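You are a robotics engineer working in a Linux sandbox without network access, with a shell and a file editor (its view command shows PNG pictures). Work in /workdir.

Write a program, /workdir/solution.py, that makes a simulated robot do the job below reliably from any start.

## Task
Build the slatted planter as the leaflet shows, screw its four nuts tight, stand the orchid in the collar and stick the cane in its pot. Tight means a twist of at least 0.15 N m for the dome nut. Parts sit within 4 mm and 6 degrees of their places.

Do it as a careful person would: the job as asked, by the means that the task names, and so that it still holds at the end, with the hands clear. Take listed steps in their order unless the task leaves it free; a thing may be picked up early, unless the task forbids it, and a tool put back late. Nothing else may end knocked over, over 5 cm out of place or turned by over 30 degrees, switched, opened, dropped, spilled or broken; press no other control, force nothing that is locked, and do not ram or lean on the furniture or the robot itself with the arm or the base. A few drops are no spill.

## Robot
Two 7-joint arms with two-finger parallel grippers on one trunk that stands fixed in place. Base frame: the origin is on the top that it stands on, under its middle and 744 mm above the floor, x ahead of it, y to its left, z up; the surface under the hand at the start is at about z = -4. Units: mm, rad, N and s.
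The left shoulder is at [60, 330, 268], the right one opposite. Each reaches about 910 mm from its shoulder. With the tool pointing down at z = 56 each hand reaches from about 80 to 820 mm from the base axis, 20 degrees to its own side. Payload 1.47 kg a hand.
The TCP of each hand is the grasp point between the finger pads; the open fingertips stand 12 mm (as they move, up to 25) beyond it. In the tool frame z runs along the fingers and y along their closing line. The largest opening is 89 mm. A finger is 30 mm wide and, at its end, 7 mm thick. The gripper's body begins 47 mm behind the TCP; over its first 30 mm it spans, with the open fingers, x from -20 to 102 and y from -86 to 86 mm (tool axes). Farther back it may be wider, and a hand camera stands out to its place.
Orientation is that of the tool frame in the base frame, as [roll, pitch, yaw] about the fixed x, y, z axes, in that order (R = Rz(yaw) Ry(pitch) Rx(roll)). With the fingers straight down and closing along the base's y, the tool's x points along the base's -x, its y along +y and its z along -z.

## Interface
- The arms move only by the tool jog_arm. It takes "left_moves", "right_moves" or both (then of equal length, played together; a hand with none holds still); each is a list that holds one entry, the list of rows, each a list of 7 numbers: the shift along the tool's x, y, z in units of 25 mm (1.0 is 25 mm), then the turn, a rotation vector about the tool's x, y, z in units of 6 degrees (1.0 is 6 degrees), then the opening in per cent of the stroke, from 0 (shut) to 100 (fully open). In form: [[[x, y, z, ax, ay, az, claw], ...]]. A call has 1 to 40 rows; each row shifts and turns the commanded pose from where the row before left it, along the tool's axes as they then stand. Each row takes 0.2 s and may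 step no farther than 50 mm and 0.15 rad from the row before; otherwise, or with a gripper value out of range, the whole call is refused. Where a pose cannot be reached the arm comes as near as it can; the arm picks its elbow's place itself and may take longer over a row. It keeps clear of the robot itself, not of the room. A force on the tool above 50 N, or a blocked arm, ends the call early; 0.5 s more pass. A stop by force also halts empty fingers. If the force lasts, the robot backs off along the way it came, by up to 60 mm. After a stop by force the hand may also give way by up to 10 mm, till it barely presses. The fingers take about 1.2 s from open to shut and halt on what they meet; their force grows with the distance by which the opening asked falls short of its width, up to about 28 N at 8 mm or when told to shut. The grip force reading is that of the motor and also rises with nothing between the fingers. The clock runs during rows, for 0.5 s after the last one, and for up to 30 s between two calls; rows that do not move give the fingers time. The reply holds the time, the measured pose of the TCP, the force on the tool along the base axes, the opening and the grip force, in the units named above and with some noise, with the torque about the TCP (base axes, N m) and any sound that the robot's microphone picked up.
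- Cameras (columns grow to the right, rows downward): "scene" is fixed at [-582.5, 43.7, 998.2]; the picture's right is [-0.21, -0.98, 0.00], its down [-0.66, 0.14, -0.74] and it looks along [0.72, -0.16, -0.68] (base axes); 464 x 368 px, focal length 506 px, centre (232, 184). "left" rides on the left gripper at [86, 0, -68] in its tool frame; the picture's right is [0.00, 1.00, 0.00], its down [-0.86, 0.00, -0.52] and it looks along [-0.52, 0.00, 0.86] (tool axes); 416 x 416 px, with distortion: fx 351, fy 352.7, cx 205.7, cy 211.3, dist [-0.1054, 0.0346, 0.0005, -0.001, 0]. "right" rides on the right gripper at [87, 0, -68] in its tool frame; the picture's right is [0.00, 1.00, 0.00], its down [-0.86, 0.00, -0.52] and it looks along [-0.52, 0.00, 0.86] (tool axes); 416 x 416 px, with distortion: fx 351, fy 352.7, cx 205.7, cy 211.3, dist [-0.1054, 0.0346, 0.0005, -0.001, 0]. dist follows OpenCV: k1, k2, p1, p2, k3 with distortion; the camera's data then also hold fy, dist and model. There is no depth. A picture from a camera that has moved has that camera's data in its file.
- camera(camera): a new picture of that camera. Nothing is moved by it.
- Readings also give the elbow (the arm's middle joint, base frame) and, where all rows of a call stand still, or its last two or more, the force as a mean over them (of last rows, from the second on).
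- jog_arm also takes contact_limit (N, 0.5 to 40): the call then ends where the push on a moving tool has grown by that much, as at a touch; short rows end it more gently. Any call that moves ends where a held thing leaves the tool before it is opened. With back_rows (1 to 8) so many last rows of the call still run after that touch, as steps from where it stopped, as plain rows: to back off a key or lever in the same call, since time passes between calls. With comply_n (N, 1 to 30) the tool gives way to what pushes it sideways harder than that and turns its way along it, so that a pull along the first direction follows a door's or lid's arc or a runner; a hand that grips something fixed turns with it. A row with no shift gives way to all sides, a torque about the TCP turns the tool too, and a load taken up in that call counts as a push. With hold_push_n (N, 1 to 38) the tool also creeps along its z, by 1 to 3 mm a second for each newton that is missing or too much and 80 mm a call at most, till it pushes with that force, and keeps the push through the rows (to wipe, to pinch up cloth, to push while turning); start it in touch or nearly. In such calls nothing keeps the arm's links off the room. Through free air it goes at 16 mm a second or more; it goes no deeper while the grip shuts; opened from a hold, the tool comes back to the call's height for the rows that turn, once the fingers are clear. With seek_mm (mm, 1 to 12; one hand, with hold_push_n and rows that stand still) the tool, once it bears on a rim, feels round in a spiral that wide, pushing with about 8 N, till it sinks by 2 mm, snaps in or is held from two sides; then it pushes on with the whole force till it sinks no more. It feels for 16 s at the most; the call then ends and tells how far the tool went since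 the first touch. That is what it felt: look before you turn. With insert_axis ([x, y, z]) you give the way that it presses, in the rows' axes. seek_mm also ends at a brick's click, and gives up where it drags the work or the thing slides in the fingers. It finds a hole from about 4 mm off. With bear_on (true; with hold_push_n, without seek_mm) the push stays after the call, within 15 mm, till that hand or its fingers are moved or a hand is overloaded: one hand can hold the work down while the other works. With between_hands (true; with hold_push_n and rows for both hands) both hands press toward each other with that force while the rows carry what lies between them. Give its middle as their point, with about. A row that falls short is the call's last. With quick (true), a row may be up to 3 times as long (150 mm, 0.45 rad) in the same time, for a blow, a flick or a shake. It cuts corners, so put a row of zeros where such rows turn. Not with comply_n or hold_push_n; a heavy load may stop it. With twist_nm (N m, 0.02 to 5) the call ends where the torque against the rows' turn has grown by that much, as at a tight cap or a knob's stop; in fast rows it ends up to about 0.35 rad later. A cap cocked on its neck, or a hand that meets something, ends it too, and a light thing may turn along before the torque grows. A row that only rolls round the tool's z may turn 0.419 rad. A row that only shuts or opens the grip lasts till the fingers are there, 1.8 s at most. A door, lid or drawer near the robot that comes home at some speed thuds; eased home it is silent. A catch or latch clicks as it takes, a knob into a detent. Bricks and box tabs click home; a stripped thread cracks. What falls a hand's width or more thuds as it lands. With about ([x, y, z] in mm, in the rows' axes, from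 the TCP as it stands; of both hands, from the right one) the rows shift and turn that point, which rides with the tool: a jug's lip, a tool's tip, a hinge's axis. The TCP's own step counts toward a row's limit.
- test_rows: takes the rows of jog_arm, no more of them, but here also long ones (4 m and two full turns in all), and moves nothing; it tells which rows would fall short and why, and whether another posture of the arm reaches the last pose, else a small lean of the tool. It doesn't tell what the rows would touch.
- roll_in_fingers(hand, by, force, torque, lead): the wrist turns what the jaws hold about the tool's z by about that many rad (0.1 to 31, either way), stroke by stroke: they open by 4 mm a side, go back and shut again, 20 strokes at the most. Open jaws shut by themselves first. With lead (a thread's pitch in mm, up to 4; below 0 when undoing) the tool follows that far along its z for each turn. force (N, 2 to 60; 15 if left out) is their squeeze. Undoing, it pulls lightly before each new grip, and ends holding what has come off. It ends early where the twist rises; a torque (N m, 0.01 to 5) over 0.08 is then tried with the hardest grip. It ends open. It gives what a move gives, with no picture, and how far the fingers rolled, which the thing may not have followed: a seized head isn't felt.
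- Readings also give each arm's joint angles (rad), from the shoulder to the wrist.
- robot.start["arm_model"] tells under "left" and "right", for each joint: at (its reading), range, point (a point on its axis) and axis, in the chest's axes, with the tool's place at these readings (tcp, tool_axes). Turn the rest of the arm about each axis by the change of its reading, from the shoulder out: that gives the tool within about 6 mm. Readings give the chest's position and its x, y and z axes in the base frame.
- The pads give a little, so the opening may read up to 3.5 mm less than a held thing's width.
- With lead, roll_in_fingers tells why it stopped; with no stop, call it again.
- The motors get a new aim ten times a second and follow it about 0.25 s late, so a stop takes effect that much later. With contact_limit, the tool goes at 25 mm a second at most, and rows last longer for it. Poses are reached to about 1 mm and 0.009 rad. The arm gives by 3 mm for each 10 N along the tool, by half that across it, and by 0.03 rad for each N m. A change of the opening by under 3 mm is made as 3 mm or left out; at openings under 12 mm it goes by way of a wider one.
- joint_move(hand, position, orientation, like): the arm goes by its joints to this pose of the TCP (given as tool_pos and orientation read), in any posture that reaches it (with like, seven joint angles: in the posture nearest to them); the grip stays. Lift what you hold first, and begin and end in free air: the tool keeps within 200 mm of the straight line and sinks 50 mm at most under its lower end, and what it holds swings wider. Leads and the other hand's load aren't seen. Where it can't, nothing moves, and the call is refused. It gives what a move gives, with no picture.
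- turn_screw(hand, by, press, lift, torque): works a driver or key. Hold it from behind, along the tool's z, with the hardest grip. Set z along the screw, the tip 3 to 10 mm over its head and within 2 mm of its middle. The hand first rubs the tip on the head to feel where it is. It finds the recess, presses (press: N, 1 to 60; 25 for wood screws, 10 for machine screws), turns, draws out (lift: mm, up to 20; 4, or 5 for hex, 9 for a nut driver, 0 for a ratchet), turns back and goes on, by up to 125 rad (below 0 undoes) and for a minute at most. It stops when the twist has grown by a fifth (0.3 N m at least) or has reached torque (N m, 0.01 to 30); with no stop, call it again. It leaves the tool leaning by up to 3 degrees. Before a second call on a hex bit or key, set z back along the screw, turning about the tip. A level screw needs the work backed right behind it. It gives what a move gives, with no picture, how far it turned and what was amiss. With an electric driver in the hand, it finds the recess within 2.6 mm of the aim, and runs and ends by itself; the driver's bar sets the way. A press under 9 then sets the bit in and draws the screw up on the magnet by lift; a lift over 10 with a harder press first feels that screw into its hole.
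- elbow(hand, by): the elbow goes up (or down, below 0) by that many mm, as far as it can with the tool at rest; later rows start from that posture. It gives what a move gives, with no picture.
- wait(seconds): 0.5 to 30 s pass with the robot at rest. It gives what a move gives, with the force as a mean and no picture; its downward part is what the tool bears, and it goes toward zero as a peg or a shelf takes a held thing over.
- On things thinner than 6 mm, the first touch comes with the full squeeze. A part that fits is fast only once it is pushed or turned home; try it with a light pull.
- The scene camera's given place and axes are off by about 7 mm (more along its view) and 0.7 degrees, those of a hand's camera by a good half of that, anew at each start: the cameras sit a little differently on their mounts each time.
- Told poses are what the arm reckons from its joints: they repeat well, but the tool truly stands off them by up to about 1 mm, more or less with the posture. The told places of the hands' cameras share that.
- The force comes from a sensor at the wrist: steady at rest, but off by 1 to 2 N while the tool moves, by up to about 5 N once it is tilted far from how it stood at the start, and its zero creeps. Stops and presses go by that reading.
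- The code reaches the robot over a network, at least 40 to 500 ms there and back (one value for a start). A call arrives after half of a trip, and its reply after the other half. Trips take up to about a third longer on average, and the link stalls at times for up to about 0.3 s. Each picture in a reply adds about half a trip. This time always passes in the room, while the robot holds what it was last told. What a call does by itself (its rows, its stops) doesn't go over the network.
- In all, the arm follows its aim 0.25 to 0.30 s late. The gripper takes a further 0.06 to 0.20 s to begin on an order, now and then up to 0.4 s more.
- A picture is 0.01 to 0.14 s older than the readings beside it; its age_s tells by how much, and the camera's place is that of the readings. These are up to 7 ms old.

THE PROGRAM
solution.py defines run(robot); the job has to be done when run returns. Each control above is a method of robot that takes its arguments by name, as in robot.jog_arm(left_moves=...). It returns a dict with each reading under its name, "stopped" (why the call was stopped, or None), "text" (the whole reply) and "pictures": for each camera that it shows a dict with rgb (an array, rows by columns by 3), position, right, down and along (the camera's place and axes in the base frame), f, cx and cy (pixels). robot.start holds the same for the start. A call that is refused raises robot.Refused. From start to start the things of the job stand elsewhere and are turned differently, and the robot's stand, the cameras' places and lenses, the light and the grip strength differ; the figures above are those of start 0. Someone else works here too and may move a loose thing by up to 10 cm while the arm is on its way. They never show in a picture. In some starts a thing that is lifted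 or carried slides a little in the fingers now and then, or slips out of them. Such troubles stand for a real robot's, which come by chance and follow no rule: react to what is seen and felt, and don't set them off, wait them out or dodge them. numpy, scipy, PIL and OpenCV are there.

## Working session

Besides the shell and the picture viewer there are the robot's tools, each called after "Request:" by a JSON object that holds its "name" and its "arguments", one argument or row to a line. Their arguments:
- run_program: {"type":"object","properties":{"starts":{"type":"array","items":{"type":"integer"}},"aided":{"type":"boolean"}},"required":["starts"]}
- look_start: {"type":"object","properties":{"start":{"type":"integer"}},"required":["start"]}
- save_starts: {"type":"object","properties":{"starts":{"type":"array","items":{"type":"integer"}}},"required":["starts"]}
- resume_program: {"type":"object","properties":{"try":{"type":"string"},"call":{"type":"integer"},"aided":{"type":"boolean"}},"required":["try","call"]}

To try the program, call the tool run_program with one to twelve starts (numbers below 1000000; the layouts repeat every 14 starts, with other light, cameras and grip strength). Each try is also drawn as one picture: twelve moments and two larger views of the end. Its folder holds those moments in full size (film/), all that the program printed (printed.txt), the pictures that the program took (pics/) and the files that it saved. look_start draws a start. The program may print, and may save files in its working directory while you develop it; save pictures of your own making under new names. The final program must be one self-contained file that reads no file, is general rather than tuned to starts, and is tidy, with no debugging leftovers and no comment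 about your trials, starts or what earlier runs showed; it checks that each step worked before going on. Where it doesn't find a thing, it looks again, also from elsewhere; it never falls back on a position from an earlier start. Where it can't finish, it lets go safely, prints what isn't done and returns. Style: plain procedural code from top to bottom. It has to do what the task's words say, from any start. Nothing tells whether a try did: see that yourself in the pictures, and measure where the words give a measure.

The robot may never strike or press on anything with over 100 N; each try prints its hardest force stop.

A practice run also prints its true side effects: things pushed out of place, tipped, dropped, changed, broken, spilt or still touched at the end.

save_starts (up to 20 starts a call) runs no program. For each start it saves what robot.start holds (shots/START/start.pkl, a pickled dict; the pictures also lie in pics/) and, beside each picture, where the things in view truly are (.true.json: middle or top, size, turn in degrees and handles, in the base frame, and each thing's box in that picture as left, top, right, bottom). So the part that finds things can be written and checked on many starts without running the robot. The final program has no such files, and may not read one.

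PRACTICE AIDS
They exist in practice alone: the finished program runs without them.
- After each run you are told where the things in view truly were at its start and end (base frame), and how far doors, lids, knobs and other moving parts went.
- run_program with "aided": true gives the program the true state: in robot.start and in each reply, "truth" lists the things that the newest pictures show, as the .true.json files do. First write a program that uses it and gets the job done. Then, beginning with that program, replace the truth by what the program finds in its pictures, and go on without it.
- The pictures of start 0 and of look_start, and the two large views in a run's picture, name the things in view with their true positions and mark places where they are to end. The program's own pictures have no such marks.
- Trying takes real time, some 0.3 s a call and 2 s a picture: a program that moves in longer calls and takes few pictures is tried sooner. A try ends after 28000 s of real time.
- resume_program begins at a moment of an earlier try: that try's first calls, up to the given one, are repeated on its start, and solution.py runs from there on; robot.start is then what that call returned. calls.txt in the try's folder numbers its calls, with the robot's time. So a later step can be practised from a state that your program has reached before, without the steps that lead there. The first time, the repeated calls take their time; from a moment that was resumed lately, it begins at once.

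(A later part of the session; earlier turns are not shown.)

```bash
cd /workdir && grep -v 'err \[' runs/013*/printed.txt | cut -c1-250
```

```text
STEP 11 a nut call 228 real 1s
  best_hold 2.26 left (568.0 504.0 -3.3 h0.0 t0.0) pick 1.14 grasp (0.0 0.0 27.8 h-150.0 t0.0) [0.1s]
  #229 476s jog_a l [537.  175.9 192.7] F [-0.6, 0.0, -0.6] M [-0.01, -0.09, 0.02] q7 -1.628 w 59.9 0.1 q    
  #230 478s joint l [568.5 504.6 110. ] F [-0.4, 0.6, -0.3] M [-0.07, -0.06, -0.01] q7 0.192 w 59.9 0.1 q [-0.34  0.36  0.    1.93  0.    0.85  0.19]   
  #231 pic
  fit nut (566.8 504.3 -3.4 h0.0 t0.0) d[-1.16  0.29 -0.07 -0.   -0.    0.  ] share 0.91 [0.1s]
  #232 480s jog_a l [568.2 504.5 109.5] F [-0.4, 0.5, -0.3] M [-0.05, -0.06, 0.0] q7 0.192 w 36.1 0.1 q    
  #233 482s jog_a l [566.8 504.8  54.2] F [-0.6, 0.2, -0.2] M [-0.01, -0.08, -0.01] q7 0.188 w 36.1 0.0 q    
  #234 484s jog_a l [566.7 504.1  24.4] F [-0.7, 0.3, -0.5] M [-0.04, -0.11, -0.01] q7 0.188 w 36.1 0.1 q  {'contact_limit': 5}  
  #235 486s jog_a l [566.7 504.1  24.4] F [-0.6, 0.4, -0.4] M [-0.03, -0.08, 0.0] q7 0.188 w 21.3 27.4 q    
  #236 488s jog_a l [567.1 504.1  69.8] F [-0.5, 0.4, -0.7] M [-0.04, -0.07, -0.01] q7 0.188 w 21.3 28.6 q    
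  #237 490s joint l [538.  193.9 156.5] F [-0.5, 0.1, -0.9] M [0.0, -0.05, 0.0] q7 -1.37 w 21.3 28.2 q [ 0.25  0.17  0.03  2.04 -0.01  0.93 -1.37]   
  #238 pic
  fit nut (538.4 193.7 128.8 h-124.8 t0.3) d[-0.23  0.37  0.03  0.01 -0.04 -0.  ] share 0.91 [0.1s]
  fit frame (478.7 141.7 -2.4 h175.3 t0.1) d[-0.96  0.41  0.65  0.    0.07  0.03] share 0.86 [0.5s]
  #239 492s jog_a l [538.6 192.8 132.9] F [-0.2, 0.0, -0.6] M [0.01, -0.02, -0.01] q7 -1.367 w 21.3 27.6 q    
  #240 494s jog_a l [539.  193.5 129.1] F [0.1, 1.1, 1.4] M [0.01, -0.04, 0.0] q7 -1.365 w 21.3 27.6 q  {'contact_limit': 3}  
  #241 496s jog_a l [537.7 193.  126.1] F [-0.6, 0.4, -0.1] M [-0.02, -0.06, -0.02] q7 -1.365 w 21.3 27.9 q  {'contact_limit': 3} STOP stopped in row 4 (left hand): the force on the tool changed by as much as was asked; the commanded pose now lies on
  #242 498s jog_a r [ 145.4 -648.7  429.5] F [-0.4, 0.1, 0.2] M [-0.03, -0.08, -0.02] q7 0.068 w 0.0 22.7 q    
  #243 501s joint r [ 556.6 -549.1  308.8] F [-0.6, 0.3, 0.4] M [-0.03, -0.06, 0.03] q7 -0.485 w 0.0 22.7 q [-0.34 -0.14 -0.01  2.19 -0.54  0.59 -0.48]   
  #244 504s joint r [393.6  72.5 175.4] F [-0.1, -0.7, 0.3] M [0.0, -0.01, 0.0] q7 -1.019 w 0.0 22.5 q [ 0.41  0.16  0.15  2.48 -1.05 -0.51 -1.02]   
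  #245 507s jog_a r [417.5 133.3 120.6] F [-0.1, -0.7, 0.3] M [0.02, 0.01, 0.02] q7 -1.297 w 0.0 22.6 q    
  #246 509s jog_a r [417.3 133.3 113. ] F [-0.3, -0.9, 1.3] M [-0.02, 0.0, -0.01] q7 -1.319 w 0.0 22.7 q  {'contact_limit': 3} STOP stopped in row 9 (right hand): the force on the tool changed by as much as was asked; the commanded pose now lies on t
  #247 510s jog_a r [417.5 133.4 113. ] F [-0.2, -0.6, 3.0] M [-0.01, -0.02, -0.02] q7 -1.323 w 0.0 22.4 q    
  #248 511s jog_a r [417.5 133.4 113. ] F [-0.5, -1.4, 4.7] M [0.0, 0.01, 0.01] q7 -1.325 w 0.0 23.1 q    
  #249 512s jog_a r [417.5 133.5 113. ] F [-1.1, -1.8, 6.3] M [-0.02, 0.0, -0.02] q7 -1.326 w 0.0 22.9 q    
  #250 513s jog_a r [417.5 133.5 112.9] F [-2.1, -3.3, 9.6] M [-0.04, 0.01, -0.03] q7 -1.33 w 0.0 22.5 q    
  #251 514s jog_a l [538.6 193.  125.9] F [0.3, 0.3, -0.3] M [0.0, 0.0, 0.0] q7 -1.874 w 21.3 28.0 q  {'twist_nm': 0.1}  
  #252 515s jog_a l [538.6 193.  125.9] F [-0.2, 0.2, -0.3] M [-0.01, -0.03, 0.01] q7 -1.874 w 35.6 0.0 q    
  #253 518s jog_a l [538.6 193.6 126.1] F [-0.4, 0.1, 0.1] M [0.0, -0.08, 0.0] q7 1.712 w 35.6 0.0 q    
  #254 519s jog_a l [538.5 193.5 126.3] F [-0.5, -0.1, 0.3] M [0.02, -0.05, 0.01] q7 1.71 w 22.7 27.9 q    
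  #255 522s jog_a l [537.9 192.7 125.4] F [-3.9, -0.2, 3.2] M [-0.08, -0.08, 0.02] q7 -1.88 w 22.7 27.8 q  {'twist_nm': 0.1}  
  #256 524s jog_a l [537.9 192.7 125.5] F [-0.5, 0.2, -0.4] M [0.0, -0.07, -0.01] q7 -1.883 w 35.6 0.1 q    
  #257 527s jog_a l [538.5 193.5 125.3] F [-0.6, 0.1, -0.2] M [0.0, -0.1, -0.02] q7 1.717 w 35.6 0.1 q    
  #258 528s jog_a l [538.2 193.2 125.5] F [-1.3, 0.3, 0.0] M [-0.03, -0.05, -0.01] q7 1.716 w 22.7 27.8 q    
  #259 532s jog_a l [538.3 193.2 124.8] F [-1.0, 0.4, 2.2] M [0.02, -0.06, 0.02] q7 -1.876 w 22.7 27.8 q  {'twist_nm': 0.1}  
  #260 533s jog_a l [538.1 193.4 123.9] F [-0.5, 0.1, -0.3] M [0.0, -0.07, -0.01] q7 -1.868 w 35.6 0.0 q    
  #261 536s jog_a l [537.9 193.1 124.3] F [-0.3, 0.6, -0.3] M [-0.07, -0.04, -0.01] q7 1.717 w 35.6 0.0 q    
  #262 538s jog_a l [538.4 193.4 124.4] F [0.2, -0.1, -0.2] M [0.04, -0.08, 0.0] q7 1.709 w 21.3 28.0 q    
  #263 540s jog_a l [538.4 193.3 123.7] F [-1.0, 0.3, 2.8] M [0.05, -0.05, -0.03] q7 -1.873 w 21.3 27.6 q  {'twist_nm': 0.1}  
  #264 542s jog_a l [538.4 193.3 122.8] F [-0.3, -0.1, 0.0] M [0.03, -0.03, -0.01] q7 -1.874 w 35.6 0.1 q    
  #265 544s jog_a l [538.1 193.  122.4] F [-0.5, 0.2, 0.0] M [-0.02, -0.08, 0.0] q7 1.71 w 35.6 0.0 q    
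  #266 546s jog_a l [538.4 192.9 122.6] F [0.8, 0.1, -0.2] M [-0.04, -0.05, 0.01] q7 1.709 w 22.7 28.1 q    
  #267 549s jog_a l [538.7 193.6 122.1] F [2.3, 2.0, -0.1] M [-0.01, -0.14, 0.01] q7 -1.878 w 22.7 27.5 q  {'twist_nm': 0.1}  
  #268 550s jog_a l [538.4 192.9 122.4] F [-0.5, 0.2, -0.2] M [-0.02, -0.07, -0.01] q7 -1.876 w 35.6 0.0 q    
  #269 553s jog_a l [538.2 192.5 121.5] F [-0.4, -0.4, -0.1] M [0.04, -0.03, -0.01] q7 1.712 w 35.6 0.2 q    
  #270 554s jog_a l [538.5 192.9 121.5] F [1.0, 0.2, -0.6] M [0.0, -0.05, -0.01] q7 1.71 w 22.7 27.6 q    
  #271 557s jog_a l [538.6 193.5 120.9] F [2.3, 0.5, -0.1] M [0.01, -0.07, 0.01] q7 -1.873 w 22.7 27.9 q  {'twist_nm': 0.1}  
  #272 558s jog_a l [538.5 193.4 120.2] F [-0.5, 0.1, -0.4] M [-0.01, -0.06, -0.01] q7 -1.878 w 35.6 0.1 q    
  #273 561s jog_a l [538.6 193.3 120.8] F [-0.3, 0.0, -0.4] M [0.02, -0.04, -0.01] q7 1.707 w 35.6 0.0 q    
  #274 563s jog_a l [538.6 193.5 120.6] F [-0.4, 0.3, -0.3] M [0.01, -0.08, 0.01] q7 1.709 w 21.3 27.7 q    
  #275 566s jog_a l [538.5 193.3 120. ] F [-1.0, 0.1, -0.2] M [-0.01, -0.05, -0.03] q7 -1.871 w 21.3 27.8 q  {'twist_nm': 0.1}  
  #276 567s jog_a l [538.5 193.3 120. ] F [-0.2, -0.1, -0.4] M [0.03, -0.02, -0.01] q7 -1.871 w 35.6 0.1 q    
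  #277 570s jog_a l [537.8 192.5 120.8] F [-0.5, -0.2, -0.2] M [0.04, -0.06, -0.01] q7 1.716 w 35.6 0.1 q    
  #278 571s jog_a l [538.2 192.6 120.9] F [1.4, -1.8, -0.2] M [0.0, -0.06, 0.01] q7 1.712 w 22.7 27.9 q    
  #279 574s jog_a l [539.1 194.1 120.2] F [0.2, 3.0, 1.4] M [0.02, -0.06, 0.01] q7 -1.876 w 22.7 28.2 q  {'twist_nm': 0.1}  
  #280 575s jog_a l [538.3 193.2 119.7] F [-0.4, 0.1, -0.7] M [0.01, -0.06, -0.01] q7 -1.871 w 35.6 0.1 q    
  #281 578s jog_a l [538.3 193.7 119.1] F [-0.4, 0.1, -0.4] M [0.01, -0.04, -0.01] q7 1.714 w 35.6 0.1 q    
  #282 580s jog_a l [538.5 193.4 119.4] F [0.1, 0.1, -0.7] M [-0.02, -0.02, 0.0] q7 1.712 w 22.7 27.7 q    
  #283 583s jog_a l [538.  193.6 119.5] F [-0.2, -0.1, -2.0] M [0.0, -0.13, -0.04] q7 -1.868 w 22.7 28.4 q  {'twist_nm': 0.1}  
  #284 585s jog_a l [538.6 192.7 120.3] F [-0.2, 0.6, -0.2] M [-0.07, -0.02, -0.01] q7 -1.873 w 35.6 0.1 q    
  #285 588s jog_a l [537.9 193.4 120.1] F [0.0, 0.4, -0.3] M [-0.05, 0.02, 0.0] q7 1.716 w 35.6 0.0 q    
  #286 590s jog_a l [538.4 192.9 120.7] F [-0.4, 0.5, -0.4] M [-0.05, -0.11, -0.01] q7 1.717 w 21.3 28.1 q    
  #287 593s jog_a l [538.7 193.4 120.3] F [2.3, 1.2, -0.4] M [0.04, -0.04, 0.0] q7 -1.869 w 21.3 28.3 q  {'twist_nm': 0.1}  
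  #288 594s jog_a l [538.6 192.9 120.5] F [0.1, 0.0, -0.7] M [0.01, 0.01, -0.01] q7 -1.874 w 35.6 0.0 q    
  #289 597s jog_a l [538.2 193.2 120.8] F [-0.4, 0.3, -0.2] M [-0.01, -0.06, -0.01] q7 1.721 w 35.6 0.0 q    
  #290 599s jog_a l [538.7 192.9 120.8] F [0.9, 0.0, -0.4] M [-0.02, -0.02, 0.01] q7 1.71 w 22.7 27.9 q    
  #291 602s jog_a l [538.7 193.1 120.2] F [-0.2, 0.4, -0.5] M [-0.07, -0.02, -0.02] q7 -1.868 w 22.7 28.0 q  {'twist_nm': 0.1}  
  #292 603s jog_a l [538.7 193.1 120.3] F [0.0, 0.4, -0.5] M [-0.05, 0.0, -0.01] q7 -1.868 w 35.6 0.0 q    
  #293 606s jog_a l [538.2 192.4 120.9] F [-0.1, 0.1, 0.0] M [0.0, -0.02, -0.01] q7 1.716 w 35.6 0.1 q    
  #294 607s jog_a l [538.4 192.8 120.1] F [1.4, 0.4, 0.0] M [-0.05, 0.0, -0.01] q7 1.705 w 22.7 28.2 q    
  #295 608s jog_a l [538.  192.7 120. ] F [-0.6, 0.6, -0.4] M [-0.02, -0.06, -0.15] q7 1.009 w 21.3 28.0 q  {'twist_nm': 0.1} STOP stopped in row 3 (left hand): the torque grew by the amount asked; the commanded pose is now the measured one 
  #296 612s jog_a l [538.3 192.5 120. ] F [0.1, 0.1, -0.2] M [-0.05, 0.0, -0.06] q7 0.836 w 21.3 28.1 q  {'twist_nm': 0.25} STOP stopped in row 8 (left hand): the torque grew by the amount asked; the commanded pose is now the measured one 
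  #297 614s jog_a l [538.3 192.5 119.9] F [-0.1, 0.1, -0.2] M [-0.01, -0.02, -0.01] q7 0.836 w 35.6 0.0 q    
  #298 615s jog_a l [538.6 192.1 205.4] F [-0.6, 0.0, 0.0] M [0.0, -0.09, -0.01] q7 0.855 w 35.6 0.2 q    
  #299 616s jog_a r [418.2 134.2 122.6] F [0.1, -0.7, 0.4] M [-0.01, 0.03, 0.02] q7 -1.304 w 0.0 23.5 q    
  #300 618s jog_a r [391.7  73.8 177. ] F [0.0, -0.8, 0.3] M [0.03, 0.02, 0.01] q7 -1.047 w 0.0 22.5 q    
TRUTH [(' frame', [477.0, 143.0, 49.0], 175.0, 0), ('orchid', [529.0, -214.0, 100.0], 62.0, 0), ('d cane', [392.0, -232.0, 66.0], -89.0, 3), ('me nut', [672.0, 443.0, 6.0], 96.0, 0), ('me nut', [493.0, 318.0, 6.0], -171.0, 0), ('me nut', [539.0, 193.
END real 906s calls 300
                                                                                                                                                                                                                                                          
```

```bash
cd /workdir && for d in runs/005* runs/006* runs/011*; do echo $d $(stat -c %y $d/pics/* | sort | sed -n '1p;$p' | cut -c12-19) $(stat -c %y $d/solution.py $d/printed.txt | cut -c12-19); done; tail -5 runs/013*/calls.txt | cut -c1-200; nproc
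```

```text
runs/005_start0 00:00:00 00:00:00 00:52:11 00:52:57
runs/005_start1 00:00:00 00:00:00 00:52:32 00:53:26
runs/005_start2 00:00:00 00:00:00 00:52:33 00:53:20
runs/005_start3 00:00:00 00:00:00 00:52:35 00:53:21
runs/005_start4 00:00:00 00:00:00 00:52:11 00:52:54
runs/005_start5 00:00:00 00:00:00 00:52:09 00:53:17
runs/005_start6 00:00:00 00:00:00 00:52:10 00:53:14
runs/006_start10 00:00:00 00:00:00 00:53:56 00:55:13
runs/006_start11 00:00:00 00:00:00 00:54:05 00:55:24
runs/006_start12 00:00:00 00:00:00 00:54:03 00:55:23
runs/006_start13 00:00:00 00:00:00 00:54:25 00:55:41
runs/006_start7 00:00:00 00:00:00 00:54:33 00:55:49
runs/006_start8 00:00:00 00:00:00 00:54:29 00:55:38
runs/006_start9 00:00:00 00:00:00 00:53:58 00:55:13
runs/011_start3 00:00:00 00:00:00 01:23:28 01:31:24
runs/011_start8 00:00:00 00:00:00 01:23:28 01:30:10
296 612.0 s jog_arm
297 613.5 s jog_arm
298 615.3 s jog_arm
299 616.5 s jog_arm
300 618.3 s jog_arm
2
```

View /workdir/runs/013_start3/film.png

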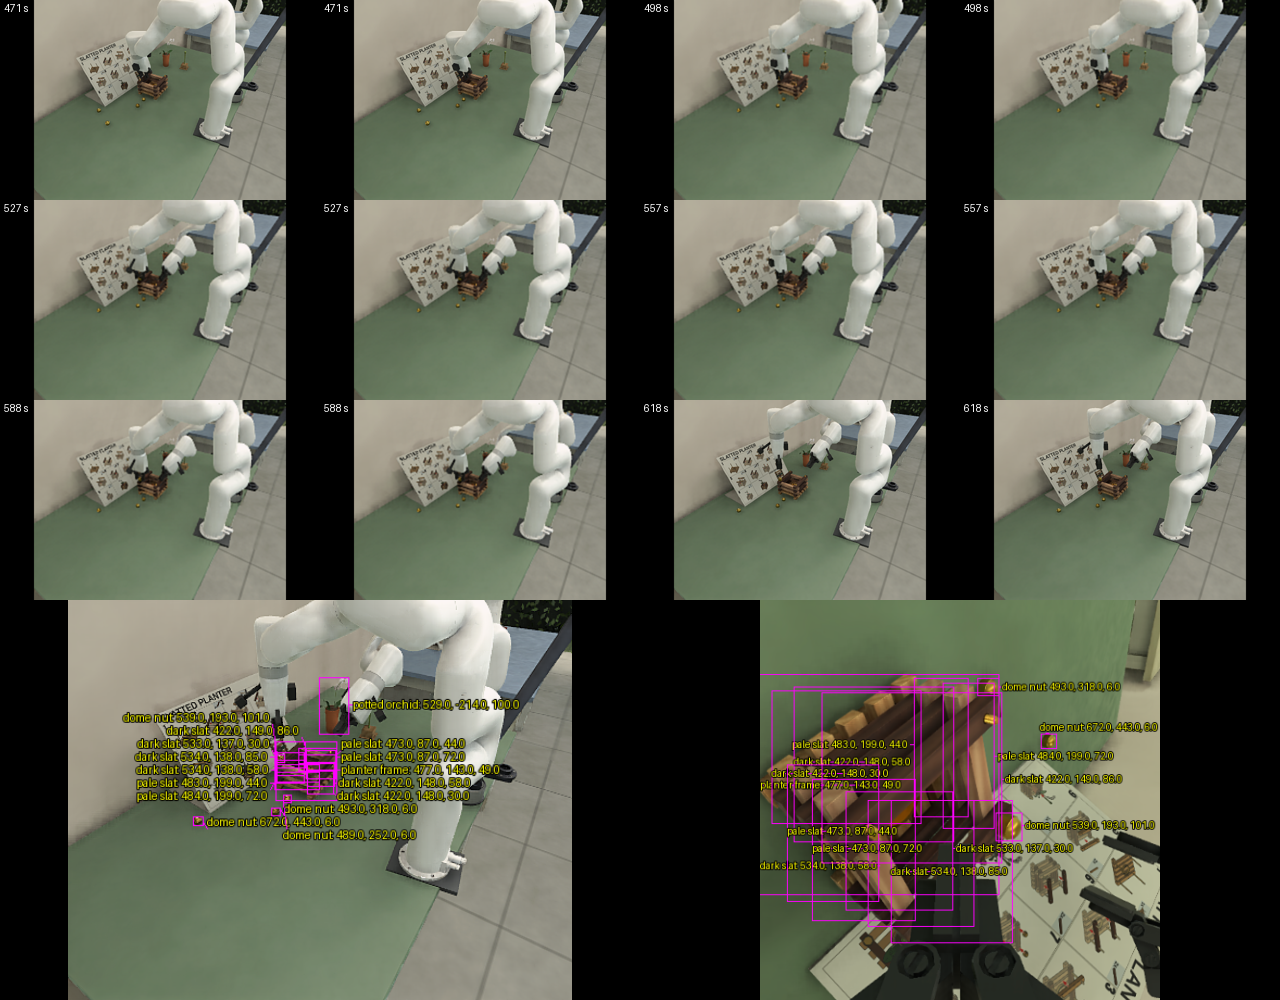

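```bash
cd /workdir && wc -l src/*.py dev/*.py && cat src/p1*.py
```

```text
   295 src/p1_geometry.py
   183 src/p2_seeing.py
   129 src/p3_fitting.py
   205 src/p4_moving.py
   199 src/p5_survey.py
   216 src/p6_handling.py
   219 src/p7_job.py
    35 dev/base.py
    11 dev/build.py
    14 dev/cam.py
    63 dev/debug.py
    60 dev/dry.py
    24 dev/e1.py
    45 dev/e2.py
    48 dev/e3.py
    18 dev/e4.py
    37 dev/e4r.py
    21 dev/e5.py
     5 dev/ed.py
   132 dev/fit0.py
    54 dev/kin.py
    56 dev/lib.py
    18 dev/mklay.py
    12 dev/mosaic.py
    16 dev/show.py
    22 dev/t1.py
    23 dev/t10.py
    32 dev/t11.py
     8 dev/t12.py
    11 dev/t13.py
    18 dev/t14.py
    13 dev/t14b.py
     8 dev/t15.py
    20 dev/t16.py
    11 dev/t17.py
    14 dev/t18.py
     6 dev/t19.py
    34 dev/t2.py
    12 dev/t20.py
    23 dev/t3.py
    21 dev/t4.py
    27 dev/t5.py
     4 dev/t6.py
    24 dev/t7.py
    15 dev/t8.py
    15 dev/t9.py
    15 dev/x1.py
    12 dev/x2.py
  2503 total
"""Builds the slatted planter, screws its nuts tight and puts in the orchid and its cane.

Lengths are in mm. A pose is a 4 x 4 matrix, in the base frame unless its name says otherwise.
A thing is a dict with a kind and a pose, whose origin is the middle of the thing's underside.
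The frame also has parts: the kind of each thing that is fitted to it, with its place on it.
An arm, as a thing to keep clear of, has balls (x, y, z, radius) in place of a pose.
"""
from itertools import product
from types import SimpleNamespace

import cv2
import numpy as np
from numpy.linalg import inv, norm
from scipy.sparse.csgraph import dijkstra
from scipy.spatial.distance import cdist
from scipy.spatial.transform import Rotation

HANDS = ("left", "right")
OTHER = {"left": "right", "right": "left"}
X, Y, Z = 0, 1, 2


# ---------------------------------------------------------------- poses

def wrap(angle):
    return (angle + np.pi) % (2 * np.pi) - np.pi


def ramp(value, low, high):
    return np.clip((value - low) / (high - low), 0, 1)


def turn(axis, angle):
    """Rotation matrices about a coordinate axis, for one angle or for an array of them."""
    angle = np.asarray(angle, float)
    i, j = (axis + 1) % 3, (axis + 2) % 3
    matrix = np.zeros(angle.shape + (3, 3))
    matrix[..., axis, axis] = 1
    matrix[..., i, i] = matrix[..., j, j] = np.cos(angle)
    matrix[..., j, i] = np.sin(angle)
    matrix[..., i, j] = -np.sin(angle)
    return matrix


def make_pose(position, rotation):
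    pose = np.eye(4)
    pose[:3, :3] = rotation
    pose[:3, 3] = position
    return pose


def shift(x=0.0, y=0.0, z=0.0):
    return make_pose((x, y, z), np.eye(3))


def spin(axis, degrees):
    return make_pose((0, 0, 0), turn(axis, np.radians(degrees)))


def step_pose(step):
    """The pose for six numbers: a shift and a rotation vector."""
    return make_pose(step[:3], Rotation.from_rotvec(step[3:]).as_matrix())


def step_between(start, end):
    """The shift and the rotation vector that lead from one pose to another, in the first one's axes."""
    relative = inv(start) @ end
    return np.r_[relative[:3, 3], Rotation.from_matrix(relative[:3, :3]).as_rotvec()]


def apply(pose, points):
    return np.asarray(points) @ pose[:3, :3].T + pose[:3, 3]


def heading(vector):
    return np.degrees(np.arctan2(vector[Y], vector[X]))


def tilt(pose):
    return np.degrees(np.arccos(np.clip(pose[Z, Z], -1, 1)))


def apart(first, second):
    """The level distance between two poses."""
    return norm(first[:2, 3] - second[:2, 3])


DOWN = spin(Y, 180)  # the fingers point down and the camera looks toward +x


# ---------------------------------------------------------------- the things

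SLAT_HEIGHT = 14
DECK_TOP = 26
ROD_OFFSET = 56
ROD_TIP = 104.5
STACK_TOP = 96
COLLAR_TOP = 36
SOIL_TOP = 96
RODS = [(x, y) for x in (-ROD_OFFSET, ROD_OFFSET) for y in (-ROD_OFFSET, ROD_OFFSET)]


def block(x, y, bottom, top, half_x, half_y, corner=0):
    """A solid: middle, half sizes and the radius of its upright corners."""
    return x, y, (bottom + top) / 2, half_x, half_y, (top - bottom) / 2, corner


def post(x, y, bottom, top, radius):
    return block(x, y, bottom, top, radius, radius, radius)


def shoot(*knots):
    """Solids along a leaf or a stem in the plant's plane; a knot is x, z and half the width."""
    points = np.vstack([np.linspace(a, b, int(norm(np.subtract(a, b)) / 5) + 1) for a, b in zip(knots, knots[1:])])
    return [block(x, 0, z - 2.5, z + 2.5, 2.5, half) for x, z, half in points]


FLOWERS = [(-25, 173), (-45, 193), (-72, 188)]
LEAVES = [*shoot((-12, 98, 4), (-30, 106, 11), (-45, 112, 11), (-58, 113, 8), (-66, 110, 3)),
          *shoot((13, 100, 4), (28, 110, 10), (42, 117, 11), (55, 119, 8), (62, 116, 3)),
          *shoot((12, 100, 3), (19, 120, 7), (27, 135, 8), (36, 141, 6), (42, 136, 3))]
SOLIDS = {kind: np.array(solids, float) for kind, solids in {
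    "slat": [block(0, 0, 0, SLAT_HEIGHT, 74, 9)],
    "nut": [post(0, 0, 0, 10, 11.2), post(0, 0, 10, 14, 9.3), post(0, 0, 14, 17, 5.5)],
    "frame": [block(x, 0, 0, 13, 8.8, 73.8) for x in (-ROD_OFFSET, ROD_OFFSET)]
    + [block(0, y, 13, DECK_TOP, 73.8, 8.8) for y in range(-56, 57, 28)]
    + [post(x, y, DECK_TOP, ROD_TIP, 2.7) for x, y in RODS] + [post(0, 0, DECK_TOP, COLLAR_TOP, 27.2)],
    "orchid": [post(0, 0, 0, 40, 22), post(0, 0, 40, 82, 23.6), post(0, 0, 82, 98, 27.5)]
    + [block(x, 0, z - high, z + high, wide, 5) for x, z in FLOWERS for wide, high in ((13, 7), (7, 13))]
    + shoot((-12, 98, 2), (-13, 130, 2), (-18, 160, 2)) + LEAVES,
    "holder": [block(0, 0, 0, 3, 30, 30), block(0, 0, 3, 34, 22, 22)],
    "cane": [post(0, 0, 0, 116, 3.1), post(0, 0, 116, 130, 6.8)],
    "leaflet": [block(97 + 0.29 * z, 0, z - 50, z, 95 - 0.29 * z, 205, 1) for z in range(50, 300, 50)],
    "sheet": [block(0.5, 0, 0, 305, 0.5, 210)],
    "wall": [block(500, 0, -1000, 2000, 500, 3000)],
    "table": [block(0, 0, -1000, 0, 3000, 3000)],
    "trunk": [post(0, 0, 0, 100, 55), block(0, 0, 100, 140, 75, 35), post(0, 0, 140, 1200, 45)]
    + [block(60, y, -10, 3, 80, 65) for y in (-330, 330)],
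}.items()}


def distance_to(solids, points):
    """The distance of points from the nearest of some solids; it is below zero inside."""
    beyond = abs(points[..., None, :] - solids[:, :3]) - solids[:, 3:6]
    x, y, z = beyond[..., X] + solids[:, 6], beyond[..., Y] + solids[:, 6], beyond[..., Z]
    level = np.hypot(np.maximum(x, 0), np.maximum(y, 0)) + np.minimum(np.maximum(x, y), 0) - solids[:, 6]
    return (np.hypot(np.maximum(level, 0), np.maximum(z, 0)) + np.minimum(np.maximum(level, z), 0)).min(-1)


def corners(solids):
    """The eight corners of each solid."""
    return solids[:, None, :3] + solids[:, None, 3:6] * list(product((-1, 1), repeat=3))


BOUNDS = {kind: ((corners(solids).max((0, 1)) + corners(solids).min((0, 1))) / 2, np.ptp(corners(solids), (0, 1)) / 2)
          for kind, solids in SOLIDS.items()}


def members(things):
    """The things and the parts that are fitted to them."""
    return [*things, *({"kind": kind, "pose": thing["pose"] @ place}
                       for thing in things for kind, place in thing.get("parts", []))]


def gap(balls, things, enough=60.0):
    """The least room between things and a set of balls, or each of many such sets."""
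    centres, radii = balls[..., :3].reshape(-1, 3), balls[..., 3].ravel()
    room = np.full(len(radii), enough)
    for thing in members(things):
        if thing["kind"] == "arm":
            room = np.minimum(room, (cdist(centres, thing["balls"][:, :3]) - thing["balls"][:, 3]).min(1) - radii)
            continue
        local = apply(inv(thing["pose"]), centres)
        middle, half = BOUNDS[thing["kind"]]
        x, y, z = (abs(local - middle) - half).T
        near = np.maximum(np.maximum(x, y), z) < radii + room
        if near.any():
            room[near] = np.minimum(room[near], distance_to(SOLIDS[thing["kind"]], local[near]) - radii[near])
    return room.reshape(balls.shape[:-1]).min(-1)


def moved(pose, balls):
    return np.concatenate([apply(pose, balls[..., :3]), balls[..., 3:]], -1)


def chain(start, end, count):
    return list(np.linspace(start, end, count))


LOAD_BALLS = {kind: np.array(balls) for kind, balls in {
    "slat": chain((-67, 0, 7, 9), (67, 0, 7, 9), 13),
    "nut": [(0, 0, 8, 12)],
    "orchid": chain((0, 0, 18, 26), (0, 0, 85, 29), 4) + chain((-58, 0, 112, 12), (55, 0, 118, 12), 6)
    + [(33, 0, 136, 12)] + [(x, 0, z, 14) for x, z in FLOWERS],
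    "cane": chain((0, 0, 4, 4), (0, 0, 123, 8), 16),
}.items()}


# ---------------------------------------------------------------- the arms

SHOULDER = {"left": np.array([60.0, 330.0, 268.0]), "right": np.array([60.0, -330.0, 268.0])}
MIRROR = {"left": -1, "right": 1}
JOINT_LOW = np.array([-3.054, -2.024, -3.054, -0.052, -3.054, -1.658, -3.054])
JOINT_HIGH = np.array([3.054, 2.059, 3.054, 3.159, 3.054, 3.106, 3.054])
UPPER_ARM = np.array([52.5, 0.0, 293.0])
FOREARM = np.array([-77.5, 0.0, 342.5])
WRIST = np.array([-76.0, 0.0, 246.8])
LEVERS = np.array([500, 500, 300, 300, 200, 200, 80])  # roughly how far a radian of each joint moves the hand
SWUNG_OUT = np.array([-1.1, -0.44, 0, 1.87, 0, 1.7, 0])
STROKE = 88.8
LINK_BALLS = [np.array(balls, float) for balls in (
    chain((0, 0, -240, 62), (0, 0, -60, 50), 4),
    [(0, 0, 0, 50), (0, 65, 0, 48), (0, 65, 60, 48), (0, 45, 110, 48), (0, 0, 130, 48), (0, 0, 190, 45)],
    [(0, 0, 240, 45), (25, 0, 285, 48), (52, -65, 293, 45)],
    [(-30, -65, 50, 45), (-70, -55, 110, 45)] + chain((-77, -5, 130, 45), (-77, 0, 240, 42), 3),
    [(0, -40, -60, 42), (0, -50, 0, 45), (0, 0, 0, 45)],
    [(-76, 0, 10, 52), (-38, 10, 15, 50), (-76, 0, 55, 42)],
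)]


def fingertip(width):
    """How far the fingertips stand beyond the TCP at an opening."""
    return np.sqrt(55**2 - (width / 2 - 8.9) ** 2) - 30


def hand_balls(width):
    """Balls that fill the gripper and its camera, in the tool frame."""
    tip, pad = fingertip(width), width / 2
    swing = np.arcsin((pad - 8.9) / 55) + 0.45
    knuckle = (0, 35 + 51 * np.sin(swing), 51 * np.cos(swing) - 91, 8)
    side = [(x, pad + 3.5, tip - z, 3.7) for x in np.linspace(-12.5, 12.5, 5) for z in range(3, 42, 6)]
    side += chain((-4, pad + 8, tip - 17, 7), (-8, pad + 11, tip - 46, 8), 4)
    side += chain((4, pad + 8, tip - 17, 7), (8, pad + 11, tip - 46, 8), 4)
    side += chain((0, pad + 18, tip - 52, 12), knuckle, 4) + chain(knuckle, (0, 45, -85, 8), 3)
    side += chain((0, pad + 8, tip - 56, 14), (0, 20, -70, 14), 3)
    side += [(x, y, -55, 8) for x in (-12, 0, 12) for y in range(6, 45, 12)]
    side += [(0, 10, -72, 23), (0, 31, -72, 23), (0, 25, -100, 29), (0, 14, -135, 36)]
    middle = [(0, 0, -175, 46), (92, 0, -84, 20), (-45, 0, -92, 17), (-45, 0, -110, 17)]
    middle += chain((36, 0, -122, 8), (75, 0, -98, 8), 4)
    return np.vstack([side, np.multiply(side, (1, -1, 1, 1)), middle])


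def link_frames(hand, joints):
    """Origin and axes of each link from the foot to the tool, for one posture or for many."""
    q = np.asarray(joints) * np.resize((MIRROR[hand], 1), 7)
    shoulder = turn(Z, q[..., 0]) @ turn(Y, q[..., 1])
    upper = shoulder @ turn(Z, q[..., 2])
    fore = upper @ turn(Y, q[..., 3])
    cuff = fore @ turn(Z, q[..., 4])
    flange = cuff @ turn(Y, q[..., 5])
    root = np.broadcast_to(SHOULDER[hand], q.shape[:-1] + (3,))
    elbow = root + upper @ UPPER_ARM
    wrist = elbow + fore @ FOREARM
    return [(root, turn(Z, 0 * q[..., 0])), (root, shoulder), (root, upper), (elbow, fore), (wrist, cuff),
            (wrist, flange), (wrist + flange @ WRIST, flange @ turn(Z, q[..., 6] + np.pi))]


def arm_balls(hand, joints, tool_balls):
    """Balls that fill an arm, followed by those that ride on its tool, for one posture or for many."""
    links = [balls * (1, MIRROR[hand], 1, 1) for balls in LINK_BALLS] + [tool_balls]
    centres = np.concatenate([origin[..., None, :] + balls[:, :3] @ np.swapaxes(axes, -1, -2)
                              for (origin, axes), balls in zip(link_frames(hand, joints), links)], -2)
    return np.concatenate([centres, np.broadcast_to(np.vstack(links)[:, 3:], centres.shape[:-1] + (1,))], -1)


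def postures(hand, tool):
    """The postures that put the tool at a pose, in fine steps of the last joint."""
    reach = -apply(inv(tool), SHOULDER[hand])
    q7 = wrap(np.pi - np.arctan2(reach[Y], reach[X]) + np.radians(np.arange(-180, 180, 1.5)))
    flange = tool[:3, :3] @ turn(Z, -q7 - np.pi)
    span = tool[:3, 3] - flange @ WRIST - SHOULDER[hand]
    length = norm(span, axis=1)
    span /= length[:, None]
    a, b = norm(UPPER_ARM), norm(FOREARM)
    found = []
    with np.errstate(invalid="ignore", divide="ignore"):
        q4 = np.arccos(UPPER_ARM @ FOREARM / a / b) + np.arccos((length**2 - a * a - b * b) / (2 * a * b))
        wrist = UPPER_ARM + turn(Y, q4) @ FOREARM
        bend = q4 - np.arctan2(wrist[:, X], wrist[:, Z])
        x, _, z = np.einsum("nji,nj->in", flange, span)
        for side in (1, -1):
            q6 = np.arctan2(-x, z) + side * np.arccos(np.cos(bend) / np.hypot(x, z))
            cuff = flange @ turn(Y, -q6)
            seen = np.einsum("nji,nj->in", cuff, span)
            q5 = np.arctan2(seen[Y], -seen[X])
            upper = cuff @ turn(Z, -q5) @ turn(Y, -q4)
            for lean in (1, -1):
                q1 = np.arctan2(lean * upper[:, Y, Z], lean * upper[:, X, Z])
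                q2 = lean * np.arccos(upper[:, Z, Z])
                q3 = np.arctan2(lean * upper[:, Z, Y], -lean * upper[:, Z, X])
                found.append(np.column_stack([q1, q2, q3, q4, q5, wrap(q6), q7]))
        q = np.vstack(found) * np.resize((MIRROR[hand], 1), 7)
        return q[np.all((q > JOINT_LOW + 0.03) & (q < JOINT_HIGH - 0.03), axis=1)]
```

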